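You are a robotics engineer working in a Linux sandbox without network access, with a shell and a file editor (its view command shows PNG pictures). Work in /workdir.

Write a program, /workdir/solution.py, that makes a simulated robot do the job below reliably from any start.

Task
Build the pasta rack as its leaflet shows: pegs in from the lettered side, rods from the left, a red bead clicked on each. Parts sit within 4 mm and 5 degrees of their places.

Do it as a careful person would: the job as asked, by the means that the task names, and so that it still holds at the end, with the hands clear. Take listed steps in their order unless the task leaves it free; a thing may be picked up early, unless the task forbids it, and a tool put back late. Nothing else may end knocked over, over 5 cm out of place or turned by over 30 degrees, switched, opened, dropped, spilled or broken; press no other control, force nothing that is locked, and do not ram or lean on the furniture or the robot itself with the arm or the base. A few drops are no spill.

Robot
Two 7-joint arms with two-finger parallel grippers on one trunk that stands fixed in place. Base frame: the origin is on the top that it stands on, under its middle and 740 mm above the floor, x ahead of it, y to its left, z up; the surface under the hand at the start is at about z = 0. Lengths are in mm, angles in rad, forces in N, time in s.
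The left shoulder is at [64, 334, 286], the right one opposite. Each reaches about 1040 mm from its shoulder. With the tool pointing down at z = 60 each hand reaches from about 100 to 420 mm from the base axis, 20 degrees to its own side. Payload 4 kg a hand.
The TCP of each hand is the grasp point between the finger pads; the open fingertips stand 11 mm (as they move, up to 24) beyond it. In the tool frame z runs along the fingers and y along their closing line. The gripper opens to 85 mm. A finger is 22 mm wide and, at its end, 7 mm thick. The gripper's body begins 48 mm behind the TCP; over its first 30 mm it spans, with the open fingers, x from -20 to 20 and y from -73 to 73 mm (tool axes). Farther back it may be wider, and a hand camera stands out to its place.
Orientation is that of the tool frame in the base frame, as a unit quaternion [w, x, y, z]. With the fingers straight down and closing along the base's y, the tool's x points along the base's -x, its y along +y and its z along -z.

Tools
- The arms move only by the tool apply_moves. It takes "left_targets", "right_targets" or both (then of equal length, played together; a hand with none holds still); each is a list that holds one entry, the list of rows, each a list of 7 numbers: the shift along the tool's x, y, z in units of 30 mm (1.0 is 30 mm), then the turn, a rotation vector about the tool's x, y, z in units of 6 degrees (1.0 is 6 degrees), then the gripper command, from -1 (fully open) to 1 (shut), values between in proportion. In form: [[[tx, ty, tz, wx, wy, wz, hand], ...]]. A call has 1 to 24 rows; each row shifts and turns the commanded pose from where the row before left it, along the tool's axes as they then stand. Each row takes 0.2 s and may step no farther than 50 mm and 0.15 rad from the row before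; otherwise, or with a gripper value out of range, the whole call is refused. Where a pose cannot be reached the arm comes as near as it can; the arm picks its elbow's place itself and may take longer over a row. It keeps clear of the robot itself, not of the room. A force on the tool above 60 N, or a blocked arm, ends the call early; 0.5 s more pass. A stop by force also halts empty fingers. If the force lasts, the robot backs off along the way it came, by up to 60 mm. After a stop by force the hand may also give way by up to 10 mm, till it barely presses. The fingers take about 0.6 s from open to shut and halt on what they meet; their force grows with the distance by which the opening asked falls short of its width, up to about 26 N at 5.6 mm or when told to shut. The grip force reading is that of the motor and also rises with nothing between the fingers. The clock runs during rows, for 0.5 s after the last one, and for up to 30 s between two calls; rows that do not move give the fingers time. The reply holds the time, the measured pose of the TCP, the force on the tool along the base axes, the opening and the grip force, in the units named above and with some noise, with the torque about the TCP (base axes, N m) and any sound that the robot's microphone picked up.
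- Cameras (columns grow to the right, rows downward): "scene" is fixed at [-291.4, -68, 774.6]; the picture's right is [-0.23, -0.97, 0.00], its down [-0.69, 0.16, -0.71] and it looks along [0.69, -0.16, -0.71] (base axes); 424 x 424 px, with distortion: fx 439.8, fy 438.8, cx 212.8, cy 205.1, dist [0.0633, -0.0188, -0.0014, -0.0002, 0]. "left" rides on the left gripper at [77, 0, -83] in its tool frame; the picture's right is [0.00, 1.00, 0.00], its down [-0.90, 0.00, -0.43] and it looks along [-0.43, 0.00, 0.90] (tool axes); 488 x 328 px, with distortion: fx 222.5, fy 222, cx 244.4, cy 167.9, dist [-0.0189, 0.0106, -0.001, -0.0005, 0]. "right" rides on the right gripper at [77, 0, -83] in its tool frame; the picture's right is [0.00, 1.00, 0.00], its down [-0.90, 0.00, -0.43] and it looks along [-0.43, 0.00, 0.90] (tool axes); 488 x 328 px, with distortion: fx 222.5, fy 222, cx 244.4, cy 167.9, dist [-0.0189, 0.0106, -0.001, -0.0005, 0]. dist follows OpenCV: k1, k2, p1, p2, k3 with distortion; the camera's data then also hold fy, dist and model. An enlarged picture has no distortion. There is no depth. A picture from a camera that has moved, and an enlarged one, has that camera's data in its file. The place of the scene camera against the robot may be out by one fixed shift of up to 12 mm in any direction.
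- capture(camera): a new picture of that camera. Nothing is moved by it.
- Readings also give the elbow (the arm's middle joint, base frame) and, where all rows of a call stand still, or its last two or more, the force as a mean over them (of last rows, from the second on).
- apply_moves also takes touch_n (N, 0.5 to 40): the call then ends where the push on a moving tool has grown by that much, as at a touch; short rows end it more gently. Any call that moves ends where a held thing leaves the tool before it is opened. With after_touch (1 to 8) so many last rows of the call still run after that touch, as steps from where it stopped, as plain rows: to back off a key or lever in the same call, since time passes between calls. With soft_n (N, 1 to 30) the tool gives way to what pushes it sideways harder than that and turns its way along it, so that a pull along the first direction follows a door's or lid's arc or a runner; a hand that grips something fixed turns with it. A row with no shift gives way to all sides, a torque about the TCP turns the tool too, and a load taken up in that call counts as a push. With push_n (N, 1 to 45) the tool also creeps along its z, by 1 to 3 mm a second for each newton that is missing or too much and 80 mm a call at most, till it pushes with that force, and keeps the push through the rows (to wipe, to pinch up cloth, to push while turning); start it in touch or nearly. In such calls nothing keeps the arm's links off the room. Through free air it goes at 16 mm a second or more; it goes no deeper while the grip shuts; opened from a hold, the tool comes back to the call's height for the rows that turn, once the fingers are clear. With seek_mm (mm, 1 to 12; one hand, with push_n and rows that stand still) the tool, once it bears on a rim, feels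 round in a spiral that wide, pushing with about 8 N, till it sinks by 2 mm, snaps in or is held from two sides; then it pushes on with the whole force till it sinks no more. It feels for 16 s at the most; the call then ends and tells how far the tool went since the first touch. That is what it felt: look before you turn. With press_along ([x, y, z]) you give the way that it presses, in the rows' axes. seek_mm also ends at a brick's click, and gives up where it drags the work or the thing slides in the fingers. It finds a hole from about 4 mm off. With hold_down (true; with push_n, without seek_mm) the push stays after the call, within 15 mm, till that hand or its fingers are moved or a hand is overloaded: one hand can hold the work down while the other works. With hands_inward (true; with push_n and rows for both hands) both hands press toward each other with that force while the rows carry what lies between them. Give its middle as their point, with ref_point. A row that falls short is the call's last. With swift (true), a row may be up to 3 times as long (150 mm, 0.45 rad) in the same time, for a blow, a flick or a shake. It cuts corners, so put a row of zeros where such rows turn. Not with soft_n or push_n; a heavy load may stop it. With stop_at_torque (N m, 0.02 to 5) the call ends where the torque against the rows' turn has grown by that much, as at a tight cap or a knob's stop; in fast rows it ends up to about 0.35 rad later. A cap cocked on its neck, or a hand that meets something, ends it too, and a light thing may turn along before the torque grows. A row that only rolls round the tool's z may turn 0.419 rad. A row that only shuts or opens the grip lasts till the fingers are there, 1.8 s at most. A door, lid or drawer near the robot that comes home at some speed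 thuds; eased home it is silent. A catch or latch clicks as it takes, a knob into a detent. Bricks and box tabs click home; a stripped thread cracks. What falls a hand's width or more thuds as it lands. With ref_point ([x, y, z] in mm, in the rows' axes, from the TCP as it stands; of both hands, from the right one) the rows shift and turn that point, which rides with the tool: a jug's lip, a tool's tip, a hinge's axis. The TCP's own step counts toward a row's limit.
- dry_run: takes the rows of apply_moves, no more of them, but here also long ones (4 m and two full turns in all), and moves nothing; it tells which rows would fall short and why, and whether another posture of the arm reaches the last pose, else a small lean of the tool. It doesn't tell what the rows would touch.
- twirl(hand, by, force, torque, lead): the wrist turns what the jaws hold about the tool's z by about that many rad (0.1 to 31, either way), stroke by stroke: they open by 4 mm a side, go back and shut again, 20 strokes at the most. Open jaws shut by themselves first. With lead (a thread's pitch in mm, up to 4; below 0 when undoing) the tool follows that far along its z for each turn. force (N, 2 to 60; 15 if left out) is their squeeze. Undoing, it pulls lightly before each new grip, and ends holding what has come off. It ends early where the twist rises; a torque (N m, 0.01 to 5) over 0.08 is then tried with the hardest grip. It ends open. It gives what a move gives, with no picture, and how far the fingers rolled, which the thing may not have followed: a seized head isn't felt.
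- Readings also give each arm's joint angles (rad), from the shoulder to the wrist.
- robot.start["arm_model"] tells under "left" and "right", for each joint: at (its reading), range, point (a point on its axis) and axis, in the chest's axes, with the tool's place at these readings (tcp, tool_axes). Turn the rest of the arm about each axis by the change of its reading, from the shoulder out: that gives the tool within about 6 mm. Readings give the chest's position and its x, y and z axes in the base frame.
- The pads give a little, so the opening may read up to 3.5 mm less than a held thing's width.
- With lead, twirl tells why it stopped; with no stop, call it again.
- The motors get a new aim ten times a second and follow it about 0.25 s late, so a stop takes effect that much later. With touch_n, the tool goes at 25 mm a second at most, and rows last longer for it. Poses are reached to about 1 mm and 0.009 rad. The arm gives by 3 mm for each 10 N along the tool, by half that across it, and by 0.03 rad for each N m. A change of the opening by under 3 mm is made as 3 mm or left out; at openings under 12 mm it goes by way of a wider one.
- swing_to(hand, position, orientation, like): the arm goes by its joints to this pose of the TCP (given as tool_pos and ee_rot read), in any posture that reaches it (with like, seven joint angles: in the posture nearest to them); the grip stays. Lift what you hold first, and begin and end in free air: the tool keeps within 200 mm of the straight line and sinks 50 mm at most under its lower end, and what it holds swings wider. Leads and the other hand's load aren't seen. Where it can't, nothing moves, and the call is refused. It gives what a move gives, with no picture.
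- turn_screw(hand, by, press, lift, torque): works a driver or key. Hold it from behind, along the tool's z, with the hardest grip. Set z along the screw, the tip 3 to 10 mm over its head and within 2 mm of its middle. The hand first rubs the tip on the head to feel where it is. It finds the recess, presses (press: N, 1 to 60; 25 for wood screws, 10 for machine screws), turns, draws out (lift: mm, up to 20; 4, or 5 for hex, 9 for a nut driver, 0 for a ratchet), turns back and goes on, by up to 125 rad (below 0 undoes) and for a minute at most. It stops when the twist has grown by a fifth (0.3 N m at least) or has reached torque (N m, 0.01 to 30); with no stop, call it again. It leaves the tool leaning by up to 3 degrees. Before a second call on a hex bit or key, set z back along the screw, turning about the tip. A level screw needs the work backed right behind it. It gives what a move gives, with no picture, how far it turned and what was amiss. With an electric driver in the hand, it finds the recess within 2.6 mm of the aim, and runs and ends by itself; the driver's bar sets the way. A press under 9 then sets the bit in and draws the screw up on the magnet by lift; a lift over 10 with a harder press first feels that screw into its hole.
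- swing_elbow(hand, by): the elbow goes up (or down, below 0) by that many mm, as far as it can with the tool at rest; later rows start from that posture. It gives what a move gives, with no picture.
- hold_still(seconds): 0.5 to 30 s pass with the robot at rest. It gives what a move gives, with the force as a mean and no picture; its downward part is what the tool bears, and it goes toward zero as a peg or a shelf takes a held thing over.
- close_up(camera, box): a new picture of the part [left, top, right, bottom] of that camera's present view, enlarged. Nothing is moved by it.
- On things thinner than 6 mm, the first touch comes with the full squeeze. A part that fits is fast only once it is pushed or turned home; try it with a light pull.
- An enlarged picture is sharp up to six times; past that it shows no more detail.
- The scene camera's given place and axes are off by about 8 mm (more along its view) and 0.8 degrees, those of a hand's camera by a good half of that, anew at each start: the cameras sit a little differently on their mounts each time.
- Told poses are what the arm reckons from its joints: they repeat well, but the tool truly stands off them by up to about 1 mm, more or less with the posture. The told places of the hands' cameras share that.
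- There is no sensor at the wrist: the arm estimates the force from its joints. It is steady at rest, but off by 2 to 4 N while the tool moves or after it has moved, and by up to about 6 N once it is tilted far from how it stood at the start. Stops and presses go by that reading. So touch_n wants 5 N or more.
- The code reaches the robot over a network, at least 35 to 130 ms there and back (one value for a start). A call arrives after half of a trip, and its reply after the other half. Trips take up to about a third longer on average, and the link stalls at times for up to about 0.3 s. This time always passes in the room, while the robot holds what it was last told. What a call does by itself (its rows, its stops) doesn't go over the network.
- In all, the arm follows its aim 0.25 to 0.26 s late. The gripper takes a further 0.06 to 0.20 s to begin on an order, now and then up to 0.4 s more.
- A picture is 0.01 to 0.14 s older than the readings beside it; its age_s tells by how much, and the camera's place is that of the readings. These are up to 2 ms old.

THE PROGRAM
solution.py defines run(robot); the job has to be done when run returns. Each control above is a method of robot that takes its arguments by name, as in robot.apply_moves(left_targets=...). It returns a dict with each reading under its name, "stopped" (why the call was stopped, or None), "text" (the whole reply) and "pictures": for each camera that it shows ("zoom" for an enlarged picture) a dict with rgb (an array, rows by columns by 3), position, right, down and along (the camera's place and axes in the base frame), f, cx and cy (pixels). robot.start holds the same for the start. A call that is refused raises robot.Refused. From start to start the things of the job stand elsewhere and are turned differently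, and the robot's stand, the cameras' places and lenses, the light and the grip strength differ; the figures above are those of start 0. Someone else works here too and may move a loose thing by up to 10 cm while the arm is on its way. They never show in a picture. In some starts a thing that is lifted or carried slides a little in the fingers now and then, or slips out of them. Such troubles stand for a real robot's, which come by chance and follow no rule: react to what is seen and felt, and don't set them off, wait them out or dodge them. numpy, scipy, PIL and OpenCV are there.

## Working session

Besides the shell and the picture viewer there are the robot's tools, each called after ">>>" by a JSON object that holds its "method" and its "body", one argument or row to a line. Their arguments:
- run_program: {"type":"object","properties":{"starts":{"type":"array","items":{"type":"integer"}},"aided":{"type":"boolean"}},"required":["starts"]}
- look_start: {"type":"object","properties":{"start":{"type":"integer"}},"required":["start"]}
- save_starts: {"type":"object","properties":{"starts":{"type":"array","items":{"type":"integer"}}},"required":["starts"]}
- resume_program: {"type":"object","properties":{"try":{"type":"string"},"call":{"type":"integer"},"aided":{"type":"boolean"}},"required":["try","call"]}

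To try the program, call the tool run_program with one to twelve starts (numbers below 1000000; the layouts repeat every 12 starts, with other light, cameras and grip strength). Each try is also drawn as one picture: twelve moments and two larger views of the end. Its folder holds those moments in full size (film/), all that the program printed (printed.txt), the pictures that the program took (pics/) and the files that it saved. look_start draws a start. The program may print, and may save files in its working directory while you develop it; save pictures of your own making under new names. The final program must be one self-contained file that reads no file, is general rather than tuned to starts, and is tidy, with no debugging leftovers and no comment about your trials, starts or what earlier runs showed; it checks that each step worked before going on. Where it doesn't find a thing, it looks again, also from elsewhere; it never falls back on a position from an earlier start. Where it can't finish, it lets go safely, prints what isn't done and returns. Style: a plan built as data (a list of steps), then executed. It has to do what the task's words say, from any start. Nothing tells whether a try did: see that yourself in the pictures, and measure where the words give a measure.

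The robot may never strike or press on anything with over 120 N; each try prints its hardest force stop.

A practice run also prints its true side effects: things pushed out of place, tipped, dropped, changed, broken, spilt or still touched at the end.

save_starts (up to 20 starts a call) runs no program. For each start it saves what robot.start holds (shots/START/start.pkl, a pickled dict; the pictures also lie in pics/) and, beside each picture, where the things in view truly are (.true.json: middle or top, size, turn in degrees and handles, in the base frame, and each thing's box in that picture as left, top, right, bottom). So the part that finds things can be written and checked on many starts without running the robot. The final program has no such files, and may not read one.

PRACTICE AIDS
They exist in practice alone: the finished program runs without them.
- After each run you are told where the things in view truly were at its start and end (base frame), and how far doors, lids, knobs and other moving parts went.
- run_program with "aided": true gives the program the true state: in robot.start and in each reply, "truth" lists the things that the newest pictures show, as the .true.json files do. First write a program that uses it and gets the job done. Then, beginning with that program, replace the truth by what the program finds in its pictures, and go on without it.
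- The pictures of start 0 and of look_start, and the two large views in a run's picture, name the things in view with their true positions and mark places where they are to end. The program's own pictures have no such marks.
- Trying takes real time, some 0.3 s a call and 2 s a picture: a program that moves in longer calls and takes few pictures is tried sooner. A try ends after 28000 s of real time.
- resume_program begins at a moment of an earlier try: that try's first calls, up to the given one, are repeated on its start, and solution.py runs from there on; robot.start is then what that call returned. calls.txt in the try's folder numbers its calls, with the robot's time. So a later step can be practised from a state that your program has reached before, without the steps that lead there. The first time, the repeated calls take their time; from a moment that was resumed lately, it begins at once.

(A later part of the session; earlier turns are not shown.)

```bash
cd /workdir; sed -n 330,430p src/j_fit.py; cat src/h_work.py
```

```text
            note("press %.1f" % self.short(step, hand), rig, hand); note("   other", rig, helper)
        snapped = "snap" in rig.heard
        rig.play({h: rig.rows(h, [moved(rig.aim[h], along * (along @ (rig.tool(h) - rig.aim[h])[:3, 3]))], 5, 3) for h in HANDS})
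        note("eased %.1f" % self.short(step, hand), rig, hand)
        return snapped

    def click(self, step, hand, trail):
        """Sets a bead on its rod's tip and presses it home against the other hand's fingertips."""
        rig, helper, rod = self.rig, other(hand), self.rack[step.mates[0]]
        as_taken = rig.load[hand][1]
        self.track(hand)
        self.back(step, helper, rig.body(hand, trail[::2]))
        try:
            for nudge in NUDGES:
                rig.slide(hand, self.goal(step, hand, step.depth + STANDOFF["bead"]), step=10)
                self.worker.measure_held(hand, self.eye_bar(hand, "right cross bar"))
                if not np.less(apart(rig.load[hand][1], as_taken), (3, 8)).all():
                    raise Trouble("%s has shifted in the fingers" % step.name)
                clear = carry(inv(self.seat(step)) @ rod.T, ROD_SHAFT * Z)[2] + 5
                start, rig.heard = self.before(step, hand, clear, nudge), ""
                rig.slide(hand, moved(start, (2 - clear) * self.seat(step)[:3, 2]), step=2, touch_n=6)
                note("set %.1f of %.1f" % (self.short(step, hand), clear - 5), rig, hand)
                if self.short(step, hand) < clear - 14 and self.press(step, hand):
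                    return
            raise Trouble("%s does not click home" % step.name)
        finally:
            rig.slide(helper, moved(rig.aim[helper], -35 * rod.T[:3, 2]), step=12)

    def narrowing(self, view):
        """By how much the cross bars stand too near each other in a view, at the first and at the last rod."""
        ends = []
        for name in BARS:
            bar, seat = self.rack[name], self.rack["foot"].T @ self.seats[name]
            if not (view and self.worker.measure(view, bar, BAR_FROM_ABOVE, seat, BAR_HOLE_Z * Z)):
                raise Trouble("the %s does not show in its seat" % name)
            ends.append(carry(bar.T, [(0, y, BAR_HOLE_Z) for y in (BAR_HOLES[0], BAR_HOLES[-1])]))
        return 2 * SOCKET_X - np.linalg.norm(ends[1] - ends[0], axis=1)

    def spread(self, name, y):
        """Pushes a cross bar outward past the end of the posts' play, so that the rods slide and both posts fall back upright."""
        rig, bar, side = self.rig, self.rack[name], np.sign(self.seats[name][0, 3])
        way = self.planner.nudging(bar, side, y)
        if not way:
            return
        hand, (above, before, at) = way.hand, inv(bar.T) @ np.array(way.poses)
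        rig.arrive(way, 0)
        self.eye_bar(hand, name)
        inward = -side * carry(inv(self.rack["foot"].T @ self.seats[name]) @ bar.T, (0, y, BAR_HOLE_Z))[0]
        push = shift(x=side * (np.clip(inward, 0, POST_PLAY) + POST_PLAY + 1))
        above, before, beyond = (rig.trimmed(hand, bar.T @ G) for G in (above, before, push @ at))
        rig.slide(hand, above, step=10)
        if not rig.slide(hand, before, step=6, touch_n=8):
            rig.slide(hand, beyond, step=2, touch_n=8)
            note("spread %.1f" % inward, rig, hand)
            rig.slide(hand, before, step=2)
        rig.slide(hand, above, step=10)

    def lacks(self, step):
        """How far a fitted part is from its seat, along its way in."""
        return -(inv(self.seat(step)) @ self.rack[step.name].T)[:3, 3] @ step.way

    def crept_back(self, step, view):
        """Tells whether a view shows that a fed rod has crept back from its seat, and if so notes where it is."""
        rod, middle = self.rack[step.name], self.seat(step) @ shift(z=BAR_SIDE)
        screens = self.worker.screens(view, rod)
        guesses = [(0.15 * (out > CREEP), Loose(hanging(middle, BAR_SIDE + out), (2, 2, 3, 0.6 + 3 * abs(side), 1.2, 0), middle, (0, 0, 0, 3 * side, 0, 0)))
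                   for out in range(0, 130, 10) for side in ((0,) if out < step.depth else (0, -1, 1))]
        loose, result = best_fit(lambda loose: [Sight(view, rod.shape, lambda: view.of(loose.T), screens)], guesses, 0.7)
        crept = (inv(self.seat(step)) @ loose.T)[2, 3] < -CREEP and result.count > 50 and result.support + result.weakest > 1.3
        note("creep", "rod", Sight(view, rod.shape, lambda: view.of(loose.T), screens), loose, result); note("creep", (crept, (inv(self.seat(step)) @ loose.T)[2, 3].round(1)))
        if crept:
            rod.T = loose.T
        return crept

    def see_part(self, step, view):
        """Measures a fitted part in a view, and tells whether it shows in its seat, or a rod at least in the left bar."""
        part, seat, pivot = self.rack[step.name], self.seat(step), np.zeros(3)
        if step.kind == "bar":
            seat, pivot = self.rack["foot"].T @ step.seat, BAR_HOLE_Z * Z
        if step.action == "thread":
            middle = self.hang(step)
            seat, pivot = part.T, (inv(part.T) @ middle)[:3, 3]
        seen = self.worker.measure(view, part, SEATED[step.kind], seat, pivot, NEARBY)
        note("seated " + step.name, (seen, untwist(inv(self.seat(step)) @ part.T), untwist(inv(self.rack["foot"].T @ step.seat) @ part.T)))
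        off = carry(inv(seat) @ part.T, pivot) - pivot
        if seen and np.linalg.norm(off[:2]) > ASTRAY:
            seen, part.T = False, seat
        if step.kind not in ("post", "bar"):
            part.T = seat @ shift(z=np.clip(off[2], -2, 2) * (step.action != "thread"))
        if seen is not None and step.action == "feed" and self.crept_back(step, view):
            return True
        return seen

    def back_out(self, step, hand):
        """Draws a held part clear of its seat, if it is in it; a rod that was being fed goes back halfway."""
        rig, seat = self.rig, self.seat(step)
        clear = ROD_SHAFT - ROD_FIRST if step.action == "feed" else (self.mouth(step) if step.kind == "rod" else step.depth) + 25
        inside = clear - self.short(step, hand)
        if inside > 0 and np.linalg.norm(carry(inv(seat) @ rig.sighted(hand) @ rig.load[hand][1], np.zeros(3))[:2]) < 15:
            rig.slide(hand, moved(rig.aim[hand], -inside * seat[:3, :3] @ step.way), step=4, touch_n=15)


# ------------------------------------------------------------------ handling the parts

ON_TABLE = (4, 4, 0, 0, 0, 3)
IN_HAND, SLID, SWUNG = (1.2, 0.5, 1.2, 0.5, 0.5, 0.5), (12, 0.5, 12, 0.5, 1, 0.5), (2, 0.5, 2, 0.5, 10, 0.5)
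CREPT, GUIDED = (10, 0.5, 10, 0.5, 4, 0.5), (1, 0.5, 12, 0.5, 0.5, 0)
SWINGS = [side * angle for angle in (3, 7, 12, 20, 30, 42, 55, 70, 90) for side in (-1, 1)]
RING = [(0, 0)] + [tuple(radius * circle(1)[k, :2]) for radius, every in ((7, 4), (15, 2)) for k in range(0, 20, every)]
Search = namedtuple("Search", "leeway shifts")
ACROSS = Search((15, 15, 0, 0, 0, 5), [(x, y, 0, 0, 0, 0) for x, y in RING])
NEARBY = Search((6, 6, 0, 0, 0, 3), ACROSS.shifts[:6])
ASKEW = Search((0, 0, 15, 6, 0, 0), [(0, 0, z, yaw, 0, 0) for yaw in (0, -4, 4, -8, 8) for z in (0, -7, 7, -15, 15)])


class Worker:
    """Takes, measures, sets down and fits parts."""

    def __init__(self, rig):
        self.rig, self.planner = rig, Planner(rig)
        self.pinch, self.grasped, self.taken, self.in_hand, self.alarms = {}, {}, {}, None, []

    def screens(self, view, thing):
        """What may stand between a camera and a thing."""
        held = {entry[0]: (hand, entry[1]) for hand, entry in self.rig.load.items() if entry}
        screens = []
        for t in self.rig.things:
            T = self.rig.sighted(held[t][0]) @ held[t][1] if t in held else t.T
            if t is not thing and np.linalg.norm(T[:3, 3] - thing.T[:3, 3]) < 450 and t.kind in SHAPES:
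                screens.append((t.shape, lambda T=T: view.of(T), 1.5 if t in held else -0.3))
        return screens

    def measure(self, view, thing, leeway=ON_TABLE, seat=None, pivot=np.zeros(3), search=ACROSS):
        """Refines where a thing is from a picture, and tells whether it was seen there; None if too little of it could show.

        A thing on the table slides about; one with a seat sways about a point of that.
        """
        anchor, pivot = (thing.T, pose(thing.middle)) if seat is None else (seat, seat @ pose(pivot))
        start, screens = untwist(inv(pivot) @ thing.T @ inv(anchor) @ pivot), self.screens(view, thing)

        def sights(loose):
            return [Sight(view, thing.shape, lambda: view.of(loose.T), screens)]

        guesses = [(0, Loose(anchor, leeway, pivot, start))]
        shown = len(sights(guesses[0][1])[0].outline()[0])
        if shown < 20:
            note("hidden", (thing.kind, shown))
            return None
        if shown > 60 or thing.kind in ("peg", "bead") or search is ASKEW:
            guesses += [(0.08, Loose(anchor, np.maximum(leeway, search.leeway), pivot, start + by)) for by in search.shifts]
        loose, result = best_fit(sights, guesses, 0.8)
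        note("measure", thing.kind, sights(loose)[0], loose, result)
        seen = result.good and (result.support > 0.78 or thing.kind != "bead" or seat is not None)
        seen = seen and (result.support + result.weakest > 1.1 or thing.kind != "foot")
        if seen:
            thing.T = loose.T
        return bool(seen)

    def measure_held(self, hand, close_view=None, guided=False):
        """Refines how the hand holds its load, and tells whether that has kept still.

        It may have slid or swung between the pads; if a hole guides it, it can only have slid lengthwise.
        """
        rig, pinch, H = self.rig, self.pinch[hand], self.grasped[hand]
        thing = rig.load[hand][0]
        thing.T = rig.sighted(hand) @ rig.load[hand][1]
        views = [close_view] if close_view else []

        def sights(loose):
            return [Sight(view, thing.shape, lambda view=view: view.of_held(loose.T), self.screens(view, thing)) for view in views]

        if views:
            loose, result = best_fit(sights, [(0, Loose(H, IN_HAND, pinch))])
        if not views or result.weakest < 0.7 or loose.strain > 1:
            views.append(rig.look(hand, carry(thing.T, corners(thing.shape))))
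            guesses = [(0, Loose(H, IN_HAND, pinch))]
            if sum(len(sight.outline()[0]) for sight in sights(guesses[0][1])) < 15:
                return True
            if guided:
                guesses += [(0.07, Loose(H, GUIDED, pose(pinch[:3, 3], H[:3, :3]), (0, 0, z, 0, 0, 0))) for z in (0, -6, 6, -12, 12)]
            else:
                guesses += [(0.13 if thing.kind == "bead" else 0.07, Loose(H, SLID, pinch, (x, 0, z, 0, 0, 0))) for x, z in RING]
                guesses += [(0.07, Loose(H, SWUNG, pinch, (0, 0, 0, 0, angle, 0))) for angle in SWINGS]
            loose, result = best_fit(sights, guesses, 0.94)
            if not thing.shape.rounds and (np.abs(loose.d) > IN_HAND)[::2].any():
                loose.leeway = np.maximum(loose.leeway, CREPT)
                result = fit(sights(loose), [loose], (1.5, 1, 0.7))
        note("held", thing.kind, sights(loose)[-1], loose, result)
        if not result.good:
            raise Trouble("the %s can't be made out in the fingers" % thing.kind)
        rig.load[hand] = thing, loose.T
        if loose.leeway.max() > 9:
            self.grasped[hand] = loose.T
        return loose.leeway.max() < 9 and loose.strain < 2

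    def mind_ground(self, hand, place, radius=130):
        """Looks for anything unknown on the table round a place, and marks it as an obstacle."""
        rig, view = self.rig, self.rig.look(hand)
        points = np.array([(*(place[:2] + step), 8) for step in itertools.product(np.arange(-radius, radius, 4), repeat=2)])
        points = points[np.all([points @ normal < offset - 25 for normal, offset in rig.edges], 0)]
        seen, held = carry(inv(view.camera), points), {entry[0]: rig.sighted(h) @ entry[1] for h, entry in rig.load.items() if entry}
        boxes = [box for t in rig.things for box in placed_boxes(t.shape, held.get(t, t.T), 25 if t.kind == "leaflet" else 9)]
        uv = view.pixels(seen)
        odd = view.inside(uv, 5) & (sample(off_colour(view.rgb), uv)[:, 0] > 0.7) & (sample(view.rgb, uv) @ (1.0, 0, -1.0) > 22)
        eye = view.camera[:3, 3]
        odd = points[odd & ~view.hides(seen, 4) & ~behind_boxes(eye, eye + (points - eye) * eye[2] / (eye[2] - 8), boxes)]
        for alarm in self.alarms:
            odd = odd[~behind_boxes(alarm.T[:3, 3] + 1e5 * Z, odd, boxes_of([alarm]))]
        note("ground", (len(odd), odd.mean(0).round() if len(odd) else ""))
        if len(odd) > 12:
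            self.alarm(odd)

    def alarm(self, points):
        """Marks the table under the points as taken by something unknown."""
        shape = Shape()
        for cell in np.unique(np.round(points[:, :2] / 30) * 30, axis=0):
            shape.bulk((*cell, 22), (40, 40, 44))
        self.alarms.append(Thing("unknown", pose(), shape))
        self.rig.things.append(self.alarms[-1])
        raise Trouble("something unknown lies in the hand's way")

    def close(self, hand, thing, grasp):
        """Shuts the fingers on a thing, which centres it between them."""
        held = inv(self.rig.sighted(hand)) @ thing.T
        pinch = shift(z=tip_reach(grasp.width) - 9)
        off = untwist(inv(pinch) @ held @ grasp.G @ pinch)
        held = pinch @ twist(off * (1, 0, 1, 0, 1, 0)) @ inv(pinch) @ inv(grasp.G)
        opening = self.rig.grip(hand, 0)
        note("grip", self.rig, hand)
        if abs(opening - grasp.width) > 4:
            raise Trouble("the fingers did not get hold of the %s" % thing.kind)
        self.rig.load[hand], self.pinch[hand], self.grasped[hand] = (thing, held), pinch, held

    def seize(self, thing, way, grasp):
        """Measures a thing once more from the start of the way, and grips it; gives the tool's pose there."""
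        rig, hand = self.rig, way.hand
        view = rig.look(hand, carry(thing.T, corners(thing.shape)))
        if not self.measure(view, thing):
            raise Trouble("the %s is not where it was" % thing.kind)
        self.mind_ground(hand, (thing.T @ grasp.G)[:3, 3])
        at = rig.trimmed(hand, thing.T @ grasp.G)
        back = unit(way.poses[0][:3, 3] - way.poses[1][:3, 3])
        rig.slide(hand, moved(at, 45 * back), step=20)
        if rig.slide(hand, at, step=5, touch_n=12):
            rig.slide(hand, moved(at, 60 * back))
            raise Trouble("the fingers met something on their way to the %s" % thing.kind)
        self.close(hand, thing, grasp)
        return at

    def take(self, thing, way, T, grasp):
        rig, hand = self.rig, way.hand
        rig.arrive(way, grasp.opening)
        thing.T, self.taken[hand], self.in_hand = T, (0, way, T, grasp), thing
        at = self.seize(thing, way, grasp)
        rig.slide(hand, moved(at, 12 * Z), step=6)
        rig.slide(hand, moved(at, lift(thing)), step=15)
        note("lifted", rig, hand)
        self.measure_held(hand)

    def release(self, hand, opening, back):
        rig = self.rig
        thing, H = rig.load[hand]
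        thing.T = rig.sighted(hand) @ H
        rig.grip(hand, opening)
        rig.load[hand] = None
        rig.slide(hand, moved(rig.aim[hand], back), step=12)

    def put(self, hand, spot, grasp):
        """Sets the hand's load down; if that has slid so far that the fingers would touch first, as it was taken."""
        rig = self.rig
        thing, H = rig.load[hand]
        way = (self.planner.put_way(hand, thing, spot, grasp._replace(G=inv(H)), rig.things)
               or self.planner.put_way(hand, thing, spot, grasp, rig.things))
        if not way:
            raise Trouble("no way to set the %s down" % thing.kind)
        rig.travel(way)
        self.mind_ground(hand, Thing(thing.kind, spot).middle, 180)
        if not rig.slide(hand, moved(way.poses[1], 8 * Z), step=5, touch_n=10):
            rig.slide(hand, moved(way.poses[1], -0.5 * Z), step=2, touch_n=8)
        note("put %.1f" % (rig.tool(hand) - way.poses[1])[2, 3], rig, hand)
        if (rig.tool(hand) - way.poses[1])[2, 3] > 4.5:
            rig.slide(hand, way.poses[0], step=15)
            if self.measure_held(hand):
                self.alarm(filling_balls((thing, spot)))
            raise Trouble("the %s has shifted in the fingers" % thing.kind)
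        self.release(hand, grasp.opening, 70 * Z)
        thing.T = spot
        if not self.measure(rig.look(hand, carry(thing.T, corners(thing.shape))), thing):
            raise Trouble("the %s has not stayed where it was put" % thing.kind)
        self.in_hand = None

    def move(self, thing, detour):
        pick, T, grasp, spot = detour
        note("move", (thing.kind, pick.hand, grasp.tilt, thing.middle.round(), Thing(thing.kind, spot).middle.round()))
        self.take(thing, pick, T, grasp)
        self.put(pick.hand, spot, grasp)

    def drag(self, rack, T, way, post, grasp):
        """Slides the rack by one of its posts till its foot stands at T."""
        rig, hand, change = self.rig, way.hand, T @ inv(rack[0].T)
        rig.arrive(way, grasp.opening)
        at = self.seize(post, way, grasp)
        rig.slide(hand, change @ at, step=5, touch_n=25)
        note("dragged", rig, hand)
        for part in rack:
            part.T = rig.aim[hand] @ inv(at) @ part.T
        self.release(hand, grasp.opening, -55 * rig.aim[hand][:3, 2])

    def withdraw(self, hand):
        """Takes a hand a little way out from among the things, by the clearest of a few straight moves."""
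        rig, now = self.rig, self.rig.tool(hand)
        space = rig.space(hand, load=rig.load[hand], partner=rig.body(other(hand)))
        ways = [moved(now, 60 * unit(up * Z - back * now[:3, 2])) for up, back in ((1, 0), (1, 1), (0, 1))]
        room = [space.tool_clearance([glide(now, T, share) for share in (0.15, 0.3, 0.6, 1)]).clip(None, 20).sum() for T in ways]
        if space.tool_clearance([now])[0] < 20:
            rig.slide(hand, ways[np.argmax(room)], step=5, touch_n=15)
```

```bash
cd /workdir; cat src/i_survey.py
```

```text
# ------------------------------------------------------------------ surveying the table

STOCK = ({"leaflet": 1}, {"foot": 1}, {"rod": 5}, {"rest": 1}, {"bar": 2, "post": 2}, {"bead": 5}, {"peg": 2})
SURE, LIKELY, BACK = 1.25, 0.85, 480.0


def slab(height):
    """Stands for whatever may be on the table, as long as that isn't known."""
    return Thing("slab", pose(), Shape().bulk((1190, 0, height / 2), (2000, 4000, height)))


def unlike(views):
    """A rating of camera poses that is the worse the more they are turned like those of the views."""
    return lambda axes, along: sum(5 * np.exp((axes * view.camera[:3, :3]).sum((1, 2)) - 3) for view in views) + 0 * along[:, 0]


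class Surveyor:
    """Looks round, finds the things on the table and learns how the cameras sit."""

    def __init__(self, rig):
        self.rig, self.sights, self.foot_places = rig, [], []

    @property
    def known(self):
        return [thing for thing in self.rig.things if thing.kind in SHAPES]

    def missing(self, kinds):
        counts = {kind: count - sum(thing.kind == kind for thing in self.rig.things) for kind, count in kinds.items()}
        return {kind: count for kind, count in counts.items() if count > 0}

    def bound(self, views, doubt):
        """Takes all sides of the table but the robot's own for walls, which can't be where the arms are."""
        rig, sides = self.rig, table_sides(views)
        balls = np.vstack([rig.body(hand) for hand in HANDS] + [arm.column for arm in rig.arms.values()])
        rig.edges = sides
        rig.walls = [(normal, max(offset - doubt, (balls[:, :3] @ normal + balls[:, 3]).max() + 14)) for normal, offset in sides[1:]]
        rig.walls.append((-X, BACK))

    def peer(self, points, distances, hands=HANDS, **options):
        """A view of the points from the free hand that is best placed for it, or None."""
        rig = self.rig
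        for hand in sorted(hands, key=lambda hand: np.linalg.norm(points.mean(0) - rig.arms[hand].shoulder - 200 * X)):
            try:
                if hand not in rig.busy and rig.watch(hand, points, distances, **options):
                    return rig.look(hand, points if len(points) > 1 else None, 40)
            except Trouble as trouble:
                note("peer %s" % trouble, rig, hand)
        return None

    def look_round(self, views, wanted=True, rough=()):
        """Adds views from above till the wanted plots on the table have each shown in two of them."""
        rig, tried, tall = self.rig, np.zeros(PLOTS.shape[:2], bool), screening(self.known)
        near = np.min([np.linalg.norm(PLOTS - arm.shoulder[:2], axis=-1) for arm in rig.arms.values()], 0)
        wanted = wanted & (near > 70) & (near < 900) & (np.linalg.norm(PLOTS + (20, 0), axis=-1) > 85)
        for thing in self.known:
            wanted &= ~section(thing, 10, PLOTS)
        cover = sum(np.minimum(regard(view, 10, tall)[1], 0.5) for view in views)
        for _ in range(16):
            table = np.all([PLOTS @ normal[:2] < offset - 20 for normal, offset in rig.edges], 0)
            lack = np.clip(0.85 - cover, 0, 1) * (wanted & table & ~tried)
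            lack = cv2.GaussianBlur(lack * (1 + 0.2 * rig.random.random(lack.shape)), (0, 0), 7) * (lack > 0)
            if lack.max() < 0.1:
                break
            spot = PLOTS[np.unravel_index(lack.argmax(), lack.shape)]
            tried |= np.linalg.norm(PLOTS - spot, axis=-1) < 110
            view = self.peer(np.array([(*spot, 10)]), (470, 560), slopes=(89, 75, 62), dislike=lambda axes, along: 6 + 6 * along[:, 2])
            if view:
                views.append(view)
                cover = cover + np.minimum(regard(view, 10, tall)[1], 0.5)
                if rough:
                    self.bound(views + rough, 30)

    def pick_out(self, kinds, views):
        """The things of these kinds, so many of each, that fit the views best and lie clear of each other; with their marks."""
        found = [entry for kind, count in kinds.items() for entry in candidates(kind, count, views, self.known, self.rig.edges)]
        chosen = {}
        for mark, thing, score, result in sorted(found, key=lambda entry: -entry[0]):
            wanted = sum(t.kind == thing.kind for t in chosen) < kinds[thing.kind]
            if wanted and mark > LIKELY and all(overlap(thing, t) < 6 for t in [*chosen, *self.known]):
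                note("cand", thing, mark, score, (result, mark > SURE))
                chosen[thing] = mark
        return chosen

    def look_over(self, thing, views, dislike=lambda axes, along: 0, **options):
        """Adds a close view of a thing, from another side than in the close views so far."""
        earlier = unlike([view for view in views if view.subject is not None and np.linalg.norm(view.subject - thing.middle) < 30
                          and view.hand in options.get("hands", HANDS)])
        view = self.peer(carry(thing.T, corners(thing.shape)), (280, 350, 440), **options,
                         dislike=lambda axes, along: earlier(axes, along) + dislike(axes, along))
        if view:
            view.subject = thing.middle
            views.append(view)
        return view

    def orient(self, thing, views):
        """Settles which way round a thing lies, by its holes or letters, and notes whether the views leave any doubt.

        A hole can be faint, so a blank end is proof only where the other end stands on the table.
        """
        poses, boxes = (thing.T, thing.T @ TELLS[thing.kind].flip), boxes_of(t for t in self.known if t is not thing)
        patches = [(carry(T, centre), T[:3, :3] @ unit(np.cross(a, b))) for T in poses for centre, a, b in TELLS[thing.kind].patches]
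        level = 0.2 if thing.kind == "bead" and not can_roll(thing.kind, thing.T) else 0.07

        def dislike(axes, along):
            return np.min([6 + 6 * along @ normal + 6 * behind_boxes(centre, thing.middle - 300 * along, boxes, 3) for centre, normal in patches], 0)

        for looks_left in (3, 2, 1, 0):
            marks = [[mark for view in views for mark in darkness(view, thing, T, self.known)] for T in poses]
            note("orient " + thing.kind, [np.round(m, 2) for m in marks])
            lead = np.subtract(*(np.median(found) - level if found else 0 for found in marks))
            if abs(lead) > 0.12 or not looks_left:
                break
            view = self.look_over(thing, views, dislike, slopes=(35, 50, 70, 89))
            if view:
                loose = Loose(thing.T, ON_TABLE, pose(thing.middle))
                if fit(sights_of(thing, loose, [view], self.known), [loose]).good:
                    poses = loose.T, loose.T @ TELLS[thing.kind].flip
        thing.T, thing.sure = poses[int(lead < 0)], abs(lead) > 0.12

    def study(self, thing):
        """Settles from close by how a thing lies; from afar, a standing and a lying bead look alike."""
        views, pivot = [], pose(thing.middle)
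        if thing.kind == "bead" and all(self.look_over(thing, views, slopes=(50, 65, 80)) for _ in range(2)):
            fits = []
            for T in (on_table(*thing.middle[:2], yaw) @ centred("bead", lie.T) for lie in LIES["bead"] for yaw in range(0, lie.period, 30)):
                looses = [Loose(T, (8, 8, 0, 0, 0, 20), pivot) for _ in views]
                results = [fit(sights_of(thing, loose, [view], self.known), [loose]) for loose, view in zip(looses, views)]
                fits.append((np.mean([result[:2] for result in results]), looses[np.argmax([result.support for result in results])].T))
            support, T = max(fits, key=lambda entry: entry[0])
            note("study", (support, untwist(T)))
            thing.T = T if support > 0.55 else thing.T
        self.orient(thing, views)

    def take_stock(self, views, groups=STOCK):
        """Adds what is missing to the known things, as far as the views and some closer ones show it; tells whether that was all."""
        for kinds in groups:
            for looks_left in (2, 1, 0):
                found = self.pick_out(self.missing(kinds), views)
                sure = [thing for thing, mark in found.items() if mark > (SURE if looks_left else SURE - 0.15)]
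                self.rig.things += sure
                for thing in sure:
                    if thing.kind in TELLS:
                        self.orient(thing, views)
                if not looks_left or not [thing for thing in found if thing not in sure and self.look_over(thing, views, slopes=(60, 75, 89))]:
                    break
        return not any(self.missing(kinds) for kinds in groups)

    def views_of(self, thing):
        """Views of a thing, one after another: from where the hands are, and then from elsewhere."""
        rig, points, views = self.rig, carry(thing.T, corners(thing.shape)), []
        for hand in sorted(HANDS, key=lambda hand: np.linalg.norm(rig.eye(hand) - thing.middle)):
            shows = rig.would_see(hand, carry(inv(rig.tool(hand)), points), rig.opening(hand), rig.load[hand])
            if shows.mean() > 0.45 and np.linalg.norm(rig.eye(hand) - thing.middle) < 480:
                yield rig.look(hand, points, 25)
        while len(views) < 3 and self.look_over(thing, views, slopes=(35, 50, 65, 80)):
            yield views[-1]

    def recount(self, place, loose):
        """Looks afresh, round a place and then ever wider, for what is missing and what of the loose things has moved."""
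        views, before = [], list(self.rig.things)
        for radius in (170, 450, 3000):
            self.look_round(views, np.linalg.norm(PLOTS - place[:2], axis=-1) < radius)
            for thing in [thing for thing in loose if thing in self.rig.things]:
                at = Loose(thing.T, ON_TABLE, pose(thing.middle))
                sights = [sight for sight in sights_of(thing, at, best_views(views, thing, 3), self.known) if len(sight.outline()[0]) > 40]
                result = sights and fit(sights, [at])
                if sights and result.count >= 20 and not result.good:
                    note("gone " + thing.kind, (thing.middle, result))
                    self.rig.things.remove(thing)
            if self.take_stock(views):
                break
        for thing in self.rig.things:
            thing.sure &= thing in before or thing.kind != "bead"

    def find_rack(self, foot, parts):
        """Looks afresh for the foot, which has been moved with the parts on it."""
        views = []
        self.look_round(views, np.linalg.norm(PLOTS - foot.middle[:2], axis=-1) < 260)
        found = candidates("foot", 1, views, [thing for thing in self.known if thing not in parts], self.rig.edges)
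        mark, seen, *_ = max(found, key=lambda entry: entry[0], default=(0, None))
        if mark < LIKELY:
            raise Trouble("the foot is not to be found")
        note("cand", seen, mark, _[0], (_[1], True))
        change = min((seen.T, seen.T @ turn(Z, 180)), key=lambda T: apart(T, foot.T)[1]) @ inv(foot.T)
        for part in parts:
            part.T = change @ part.T

    def lock_on(self, foot, loose, view):
        """The foot's sight in a view, paired with its edges wherever near they show, however the camera sits; or None."""
        if len(sights_of(foot, loose, [view], self.known)[0].outline()[0]) < 100:
            return None
        pivot = pose(foot.middle, view.camera[:3, :3])
        own, result = best_fit(lambda own: sights_of(foot, own, [view], self.known),
                               [(0, Loose(foot.T, (15, 15, 15, 1, 1, 1), pivot, (x, y, 0, 0, 0, 0))) for x, y in RING], 0.8)
        sight, = sights_of(foot, own, [view], self.known)
        sight.match(1.5)
        sight.place = lambda: view.of(loose.T)
        return sight if result.good else None

    def calibrate(self, foot, views, more):
        """Fits the cameras' mounts and the foot's place together, to the views and so many close ones from each hand."""
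        rig, loose = self.rig, Loose(foot.T, (15, 15, 0.3, 0.1, 0.1, 4))
        self.foot_places.append(loose)
        looses, fresh = [*self.foot_places, *rig.mounts.values()], list(views)
        for hand in sorted(HANDS, key=lambda hand: np.linalg.norm(rig.arms[hand].shoulder - foot.middle)):
            for _ in range(more):
                fresh.append(self.look_over(foot, views, hands=(hand,)))
                self.sights += filter(None, (self.lock_on(foot, loose, view) for view in fresh if view))
                for reach in (40, 15, 5) * bool(self.sights):
                    adjust(self.sights, looses, reach)
                foot.T, fresh = loose.T, []
        if not all(sum(sight.view.hand == hand for sight in self.sights) > 1 for hand in HANDS):
            raise Trouble("the foot does not show well enough in both hands' cameras")
        for reach in (8, 4, 2):
            result = adjust(self.sights, looses + [sight.view.slack for sight in self.sights], reach)
        foot.T = loose.T
        note("calibrated", foot, self.sights, rig.mounts, result)

    def survey(self):
        """The first look at the table, with all that is on it still unknown."""
        rig, self.sights, self.foot_places = self.rig, [], []
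        first = [rig.view(picture, camera) for camera, picture in rig.robot.start["pictures"].items()]
        views, scene = [view for view in first if view.hand], [view for view in first if not view.hand]
        self.bound(first, 30)
        rig.play({hand: rig.rows(hand, [moved(rig.aim[hand], max(350 - rig.aim[hand][2, 3], 0) * Z)], 30, 4) for hand in HANDS})
        rig.things = [slab(275)]
        self.look_round(views, rough=scene)
        self.bound(views + scene, 5)
        for kinds in STOCK[:2]:
            rig.things += self.pick_out(kinds, views)
        if self.missing({**STOCK[0], **STOCK[1]}):
            raise Trouble("the foot or the leaflet is not to be seen")
        _, leaflet, foot = rig.things
        rig.things = [slab(70), leaflet, foot]
        self.calibrate(foot, views, 4)
        self.orient(foot, views)
        rig.things.remove(leaflet)
        rig.things += self.pick_out(STOCK[0], views) or [leaflet]
        if not self.take_stock(views):
            self.look_round(views)
            self.take_stock(views)
        rig.things = self.known
```

```bash
cd /workdir; cat src/e_rig.py
```

```text
# ------------------------------------------------------------------ driving the robot

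OPEN, CEILING = 85.0, 390.0
LONGEST_HOP, SHORTEST_HOP, WOUND_UP = 0.9, 0.03, 1.5
Way = namedtuple("Way", "hand poses trail cost")


class Rig:
    """The robot's arms and cameras, and what is known of the things round them."""

    def __init__(self, robot):
        self.robot, self.reading, self.heard = robot, robot.start, ""
        chest = pose(robot.start["chest position"], Rotation.from_matrix(np.array(robot.start["chest axes"]).T).as_matrix())
        self.arms = {hand: Arm(robot.start["arm_model"][hand], chest) for hand in HANDS}
        self.mounts = {hand: Loose(np.eye(4), (5, 5, 12, 0.6, 0.6, 0.6)) for hand in HANDS}
        self.lens = {hand: inv(self.tool(hand)) @ View(robot.start["pictures"][hand], None).told for hand in HANDS}
        for lens in self.lens.values():
            lens[1, 3] = 0.0
        self.aim = {hand: self.tool(hand) for hand in HANDS}
        self.bias = {hand: np.eye(4) for hand in HANDS}
        self.asked = {hand: OPEN for hand in HANDS}
        self.load = {hand: None for hand in HANDS}
        self.things, self.walls, self.edges, self.busy, self.dead_ends = [], [], [], set(), []
        self.random = np.random.default_rng(0)

    # readings

    def tool(self, hand):
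        w, x, y, z = self.reading[hand + "_ee_rot"]
        return pose(self.reading[hand + "_tool_pos"], Rotation.from_quat([x, y, z, w]).as_matrix())

    def sighted(self, hand):
        """The tool's pose as its camera reckons it."""
        return self.tool(hand) @ self.bias[hand]

    def joints(self, hand):
        return np.array(self.reading[hand + "_joint angles"])

    def opening(self, hand):
        return self.reading[hand + "_grip_width"]

    def force(self, hand):
        return np.array(self.reading[hand + "_wrist_force"])

    def call(self, name, **arguments):
        self.reading = getattr(self.robot, name)(**arguments)
        self.heard += "".join(line for line in self.reading["text"].splitlines() if line.startswith("heard"))
        return self.reading["stopped"]

    # room

    def body(self, hand, q=None):
        """The balls that fill an arm with its load, as it stands or in the given postures."""
        q = self.joints(hand)[None] if q is None else q
        borne = np.vstack([hand_balls(self.opening(hand)), filling_balls(self.load[hand])])
        centres, radii = self.arms[hand].balls(q, borne)
        return np.column_stack([centres.reshape(-1, 3), np.tile(radii, len(q))])

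    def fixed(self, hand):
        """The other arm's balls, if it is busy and can't make room."""
        return self.body(other(hand)) if other(hand) in self.busy else NO_BALLS

    def space(self, hand, opening=None, load=None, things=None, mates=(), partner=NO_BALLS):
        """The room for one arm among things; partner holds the other arm's balls, if it is to count."""
        held = [entry[0] for entry in (load, *self.load.values()) if entry]
        things = [thing for thing in (self.things if things is None else things) if thing not in held]
        boxes, touched = (boxes_of(thing for thing in things if (thing in mates) == wanted) for wanted in (False, True))
        column = self.arms[other(hand)].column
        others = [TRUNK, BEHIND_TRUNK, column, column[-1] + (0, 0, 45, -5), partner]
        opening = self.opening(hand) if opening is None else opening
        return Space(self.arms[hand], hand_balls(opening), filling_balls(load), boxes, touched, self.walls, np.vstack(others))

    def over_table(self, slope, points):
        """How far points lie within the low air over the open table, where a part that falls can be picked up again.

        The higher they are, the farther they should be from the table's edges, by that slope.
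        """
        margin = 130 + slope * (points[:, 2] - 100)
        gaps = [offset - margin - points @ normal for normal, offset in self.edges] + [CEILING - points[:, 2]]
        gaps += [box_gaps(boxes_of([t])[0], points * (1, 1, 0), 70) for t in self.things if t.kind == "leaflet"]
        stands = np.vstack([TRUNK[:6], *(arm.column[0] for arm in self.arms.values())]) * (1, 1, 0, 1)
        return np.min(gaps + [ball_gaps(points * (1, 1, 0), 40, stands)], 0)

    def fences(self, hand):
        """The bounds for a hand's routes, from the strictest to none."""
        slopes = () if not self.load[hand] else (0.8, 0) if self.load[hand][0].kind == "bead" else (0,)
        return [functools.partial(self.over_table, slope) for slope in slopes] + [None]

    def cut_off(self, hand, q, since=None):
        """Which postures are far from the present one, or that given, and like one to which no route was found."""
        now = self.joints(hand) if since is None else since
        near = [np.abs(q - end)[..., :4].max(-1) < 0.8 for owner, end in self.dead_ends if owner == hand]
        return np.any(near, 0) & (np.abs(q - now)[..., :4].max(-1) > WOUND_UP)

    def way(self, hand, poses, space, starts=None, since=None):
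        """The best posture for straight moves through the poses, coming from the present one or that given; or None."""
        if starts is None:
            starts = self.arms[hand].postures(poses[0])
            starts = starts[~self.cut_off(hand, starts, since)]
        trail, cost = space.follow(poses, starts)
        if not len(trail):
            return None
        arm = self.arms[hand]
        elbow = arm.balls(trail[:, 0], np.zeros((0, 4)))[0][:, 6]
        cost = cost + (arm.shoulder[2] + arm.upper - elbow[:, 2]) / 300
        swing = 0.3 * np.abs(trail[:, 0] - self.joints(hand)) if since is None else 0.6 * np.abs(trail[:, 0] - since)
        cost = cost + swing.max(1) + 0.1 * np.abs(trail[:, 0, [0, 2, 4]]).sum(1)
        return Way(hand, poses, trail[cost.argmin()], cost.min())

    # moves

    def rows(self, hand, poses, step, count=None):
        rows, now = [], self.aim[hand]
        for target in poses:
            far, angle = apart(now, target)
            steps, start = count or int(max(far / step, angle / min(6, step / 4))) + 1, now
            for k in range(steps):
                new = glide(start, target, (k + 1) / steps)
                d = untwist(inv(now) @ new)
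                rows.append(([float(v) for v in np.r_[d[:3] / 30, d[3:] / 6, 1 - 2 * self.asked[hand] / OPEN]], new))
                now = new
        return rows

    def play(self, rows, **options):
        """Plays each hand's rows together, and tells why they were stopped, if they were."""
        for k in range(0, len(next(iter(rows.values()))), 24):
            targets = {hand + "_targets": [[row for row, _ in part[k:k + 24]]] for hand, part in rows.items()}
            stopped = self.call("apply_moves", **targets, **options)
            for hand, part in rows.items():
                aim = part[k:k + 24][-1][1]
                astray = stopped or "push_n" in options or apart(aim, self.tool(hand))[0] > 15
                self.aim[hand] = self.tool(hand) if astray else aim
            if stopped and "left the tool" in stopped:
                note("slip at", [self.tool(h)[:3, 3].round() for h in HANDS if self.load[h]])
                raise Trouble("a part slipped out of the fingers")
            if stopped:
                return stopped
        return None

    def slide(self, hand, *poses, step=30, **options):
        """Moves the tool straight through the poses."""
        return self.play({hand: self.rows(hand, poses, step)}, **options)

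    def trimmed(self, hand, T):
        """The aim that brings the tool, as its camera reckons it, to T."""
        return T @ inv(self.bias[hand])

    def settle(self, hand, T, point):
        """Moves the tool to T, and shifts it till a point that rides on it is where T puts it."""
        aim = self.trimmed(hand, T)
        for _ in range(4):
            self.slide(hand, aim, step=6)
            error = carry(T, point) - carry(self.sighted(hand), point)
            if np.linalg.norm(error) < 0.55:
                break
            aim = moved(aim, np.clip(error, -3, 3) * 0.8)
        return self.aim[hand]

    def grip(self, hand, opening):
        self.asked[hand] = opening
        self.play({hand: self.rows(hand, [self.aim[hand]], 30)})
        return self.opening(hand)

    def swing(self, hand, T, q):
        x, y, z, w = Rotation.from_matrix(T[:3, :3]).as_quat()
        stopped = self.call("swing_to", hand=hand, position=[float(v) for v in T[:3, 3]],
                            orientation=[float(v) for v in (w, x, y, z)], like=[float(v) for v in q])
        self.aim[hand] = self.tool(hand) if stopped else T
        return stopped

    def crowding(self, hand, q, balls):
        """How much an arm, in a posture, is in the way of the balls."""
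        body = self.body(hand, q[None])
        gaps = ball_gaps(body[:, :3], body[:, 3], balls)
        return np.maximum(BERTH + 15 - gaps[2:], 0).max() + 10 * np.maximum(15 - gaps, 0).max()

    def travel(self, way, clear=NO_BALLS):
        """Takes an arm through free air to a way's first pose; the other arm makes room for it and for the balls given."""
        hand, partner, route = way.hand, other(way.hand), None
        if partner not in self.busy:
            space = self.space(hand, load=self.load[hand])
            route = first_of(space.route(self.joints(hand), way.trail[0], self.random, fence=fence) for fence in self.fences(hand))
            swept = [np.linspace(a, b, int(np.abs(b - a).max() / 0.12) + 2) for a, b in zip(route or [], (route or [])[1:])]
            needed = np.vstack([self.body(hand, way.trail[::2]), clear])
            self.park(partner, needed, self.body(hand, np.vstack(swept)) if swept else NO_BALLS)
        if not self.reach(hand, way.trail[0], way.poses[0], route):
            raise Trouble("no clear route for the %s arm" % hand)

    def arrive(self, way, opening):
        """Sets an empty hand's opening, and brings it to rest at a way's first pose."""
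        self.grip(way.hand, opening)
        self.travel(way)
        self.call("hold_still", seconds=0.5)

    def park(self, hand, needed=None, wanted=NO_BALLS):
        """Puts an arm up, out of the way of the needed balls and, if it can be, of the wanted ones; unless it is so already."""
        arm, now = self.arms[hand], self.joints(hand)
        choices = np.array([(a, b * sign, 0 if sign > 0 else np.sign(now[2]) * 2.8, c, now[4] / 2, d, now[6])
                            for a in np.linspace(-2.8, 2.8, 15) for b in (-0.6, -0.3, 0.15, 0.5) for sign in (1, -1)
                            for c in (0.9, 1.5) for d in (1.2, -1.2)])
        space = self.space(hand, load=self.load[hand], partner=self.body(other(hand)))

        def cost(q):
            crowding = 0 if needed is None else self.crowding(hand, q, needed) + min(self.crowding(hand, q, wanted), 60)
            return crowding / 6 + np.abs(q - now).max() + 0.3 * np.abs(q - now).sum()

        if needed is None or cost(now) > 1:
            choices = choices[(space.clearance(choices) > 29) & (arm.tool(choices)[:, 2, 3] > 400)]
            choices = sorted([*choices] + [now] * (needed is not None), key=cost)
            for q in itertools.islice((q for q in choices if not self.cut_off(hand, q)), 6):
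                if q is now or self.reach(hand, q, arm.tool(q[None])[0]):
                    return
            raise Trouble("no place to rest the %s arm" % hand)

    def reach(self, hand, q, end, route=None):
        """Brings an arm to a posture, by the given route if that is clear; tells whether it got there."""
        for margins, fence in itertools.product(((22, BERTH), (22, 20), (12, 8)), self.fences(hand)):
            space = self.space(hand, load=self.load[hand], partner=self.body(other(hand)))
            found = space.route(self.joints(hand), q, self.random, margins, fence, route)
            if found and self.follow(hand, found, end, space):
                return True
            route = None if found else route
        if np.abs(q - self.joints(hand))[:4].max() > WOUND_UP:
            note("dead end", (hand, self.joints(hand), q))
            self.dead_ends.append((hand, q))
        return False

    def follow(self, hand, route, end, space):
        """Swings along a route in hops, and tells whether the arm kept to it.

        Near the rest of the robot hops are refused: then they get shorter, or become straight moves if they lead away from it.
        """
        arm, now, longest = self.arms[hand], route[0], LONGEST_HOP
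        for corner in route[1:]:
            while now is not corner:
                q = space.hop(now, corner, longest)
                T = end if q is route[-1] else arm.tool(q[None])[0]
                try:
                    stopped = self.swing(hand, T, q)
                except self.robot.Refused as why:
                    note("refused", self, hand, q); note("why", (space.gaps(np.array([now, q]))[:, 1], str(why)[:150]))
                    longest = min(np.abs(q - now).max() / 1.9, 0.25)
                    if longest > SHORTEST_HOP:
                        continue
                    if np.subtract(*space.gaps(np.array([q, now]))[:, 1]) <= 0:
                        return False
                    stopped, longest = self.slide(hand, T, step=10, touch_n=15), 1.5 * SHORTEST_HOP
                if stopped:
                    note("slip at", self.tool(hand)[:3, 3].round())
                    raise Trouble("the %s arm was stopped on its way: %s" % (hand, stopped))
                if np.abs(self.joints(hand) - q).max() > 0.25: note("astray", self, hand, q)
                if np.abs(self.joints(hand) - q).max() > 0.5:
                    return False
                now, longest = q, min(1.3 * longest, LONGEST_HOP)
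        return True

    # pictures

    def view(self, picture, hand):
        """The view for a picture just taken, by a hand's camera or else by the fixed one."""
        balls = [self.body(h)[:LIMB_BALLS if h == hand else None] for h in HANDS] + [TRUNK] + [arm.column for arm in self.arms.values()]
        if hand not in HANDS:
            return View(picture, Loose(pose(), np.zeros(6)), balls=np.vstack(balls))
        view = View(picture, self.mounts[hand], hand, self.lens[hand], self.opening(hand), np.vstack(balls))
        self.bias[hand] = shift(*(inv(self.tool(hand)) @ view.tool)[:3, 3])
        return view

    def would_see(self, hand, points, opening, load=None):
        """Which points, given in the tool's frame, the hand's camera sees past its fingers and its load."""
        lens, whole = self.lens[hand] @ self.mounts[hand].T, View(self.robot.start["pictures"][hand], None)
        shows = whole.inside(whole.pixels(carry(inv(lens), points)), 15)
        boxes = finger_boxes(opening) + (placed_boxes(load[0].shape, load[1]) if load else [])
        return shows & ~behind_boxes(lens[:3, 3], points, boxes, 1.5)

    def look(self, hand, points=None, border=15):
        """A picture from a hand's camera, enlarged to the given points with a border in mm."""
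        if points is not None:
            whole = View(self.robot.start["pictures"][hand], None)
            points = np.linspace(points, np.mean(points, 0), 6).reshape(-1, 3)
            seen = carry(inv(self.tool(hand) @ self.lens[hand] @ self.mounts[hand].T), points)
            uv = whole.pixels(seen)
            uv, pad = uv[uv[:, 0] > -1e3], border * whole.f[0] / max(np.median(seen[:, 2]), 50)
            if len(uv):
                size = np.array([whole.width, whole.height])
                low, high = np.clip(uv.min(0) - pad, 0, size), np.clip(uv.max(0) + pad, 0, size)
                span = size * np.clip(((high - low) / size).max(), 0.2, 1)
                low = np.clip((low + high - span) / 2, 0, size - span)
                if span[0] < 0.9 * size[0]:
                    box = [int(v) for v in np.r_[low, low + span]]
                    return self.view(self.robot.close_up(camera=hand, box=box)["pictures"]["zoom"], hand)
        return self.view(self.robot.capture(camera=hand)["pictures"][hand], hand)

    def eye(self, hand):
        return carry(self.tool(hand), self.lens[hand][:3, 3])

    def in_view(self, hand, T, q, points, balls):
        """Whether the hand's camera would see all the points from the tool pose T, past the robot and the leaflet."""
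        eye = carry(T, self.lens[hand][:3, 3])
        balls = [balls, TRUNK] + [arm.column for arm in self.arms.values()] + ([] if q is None else [self.body(hand, q[None])[:LIMB_BALLS]])
        hidden = behind_balls(eye, points, np.vstack(balls)) | behind_boxes(eye, points, boxes_of(t for t in self.things if t.kind == "leaflet"))
        return not hidden.any() and self.would_see(hand, carry(inv(T), points), self.opening(hand), self.load[hand]).all()

    def vantage(self, hand, points, distances, slopes=(45, 60, 75, 89), avoid=NO_BALLS, dislike=lambda axes, along: 0):
        """The way to a pose from which the hand's camera sees the points, or None.

        dislike rates the camera's axes and its lines of sight, many at once; the arm keeps clear of the balls to avoid.
        """
        fixed, now, middle = self.fixed(hand), self.tool(hand), (points.min(0) + points.max(0)) / 2
        space = self.space(hand, load=self.load[hand], partner=np.vstack([fixed, avoid + (0, 0, 0, 10)]))
        eyes = [(turn(Z, bearing) @ turn(Y, 90 + slope), distance) for slope in slopes for distance in distances
                for bearing in range(0, 360, 30 if slope < 80 else 360)]
        aims = [(turn(Z, roll) @ turn(X, -14) @ turn(Y, aside) @ inv(self.lens[hand] @ self.mounts[hand].T), abs(aside) / 100)
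                for roll in range(0, 360, 45) for aside in (0, -24, 24)]
        poses = np.array([pose(middle) @ T @ shift(z=-distance) for T, distance in eyes])[:, None] @ np.array([T for T, _ in aims])
        costs = np.add.outer([distance / min(distances) for _, distance in eyes], [cost for _, cost in aims])
        poses, stretch, ways = poses.reshape(-1, 4, 4), self.arms[hand].stretch(poses).ravel(), []
        costs = costs.ravel() + stretch + np.linalg.norm(poses[:, :3, 3] - now[:3, 3], axis=1) / 600
        costs += (3 - (poses[:, :3, :3] * now[:3, :3]).sum((1, 2))) / 5 + dislike((poses @ self.lens[hand])[:, :3, :3], unit(
            middle - (poses @ self.lens[hand])[:, :3, 3]))
        usable = np.nonzero((stretch < 1) & (costs < 50))[0]
        usable = usable[space.tool_clearance(poses[usable]) > 20] if len(usable) else usable
        for k in usable[np.argsort(costs[usable])]:
            way = self.in_view(hand, poses[k], None, points, fixed) and self.way(hand, [poses[k]], space)
            if way and self.in_view(hand, poses[k], way.trail[0], points, fixed):
                ways.append(way._replace(cost=way.cost + 2 * costs[k]))
            if len(ways) == 6:
                break
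        return min(ways, key=lambda way: way.cost, default=None)

    def watch(self, hand, points, distances, **options):
        """Brings the hand's camera to where it sees the points, and tells whether there is such a place."""
        way = self.vantage(hand, points, distances, **options)
        if not way:
            return False
        lines = np.linspace(points, carry(way.poses[0], self.lens[hand][:3, 3]), 8).reshape(-1, 3)
        self.travel(way, np.column_stack([lines, np.full(len(lines), 10)]))
        self.call("hold_still", seconds=0.5)
        return True
```

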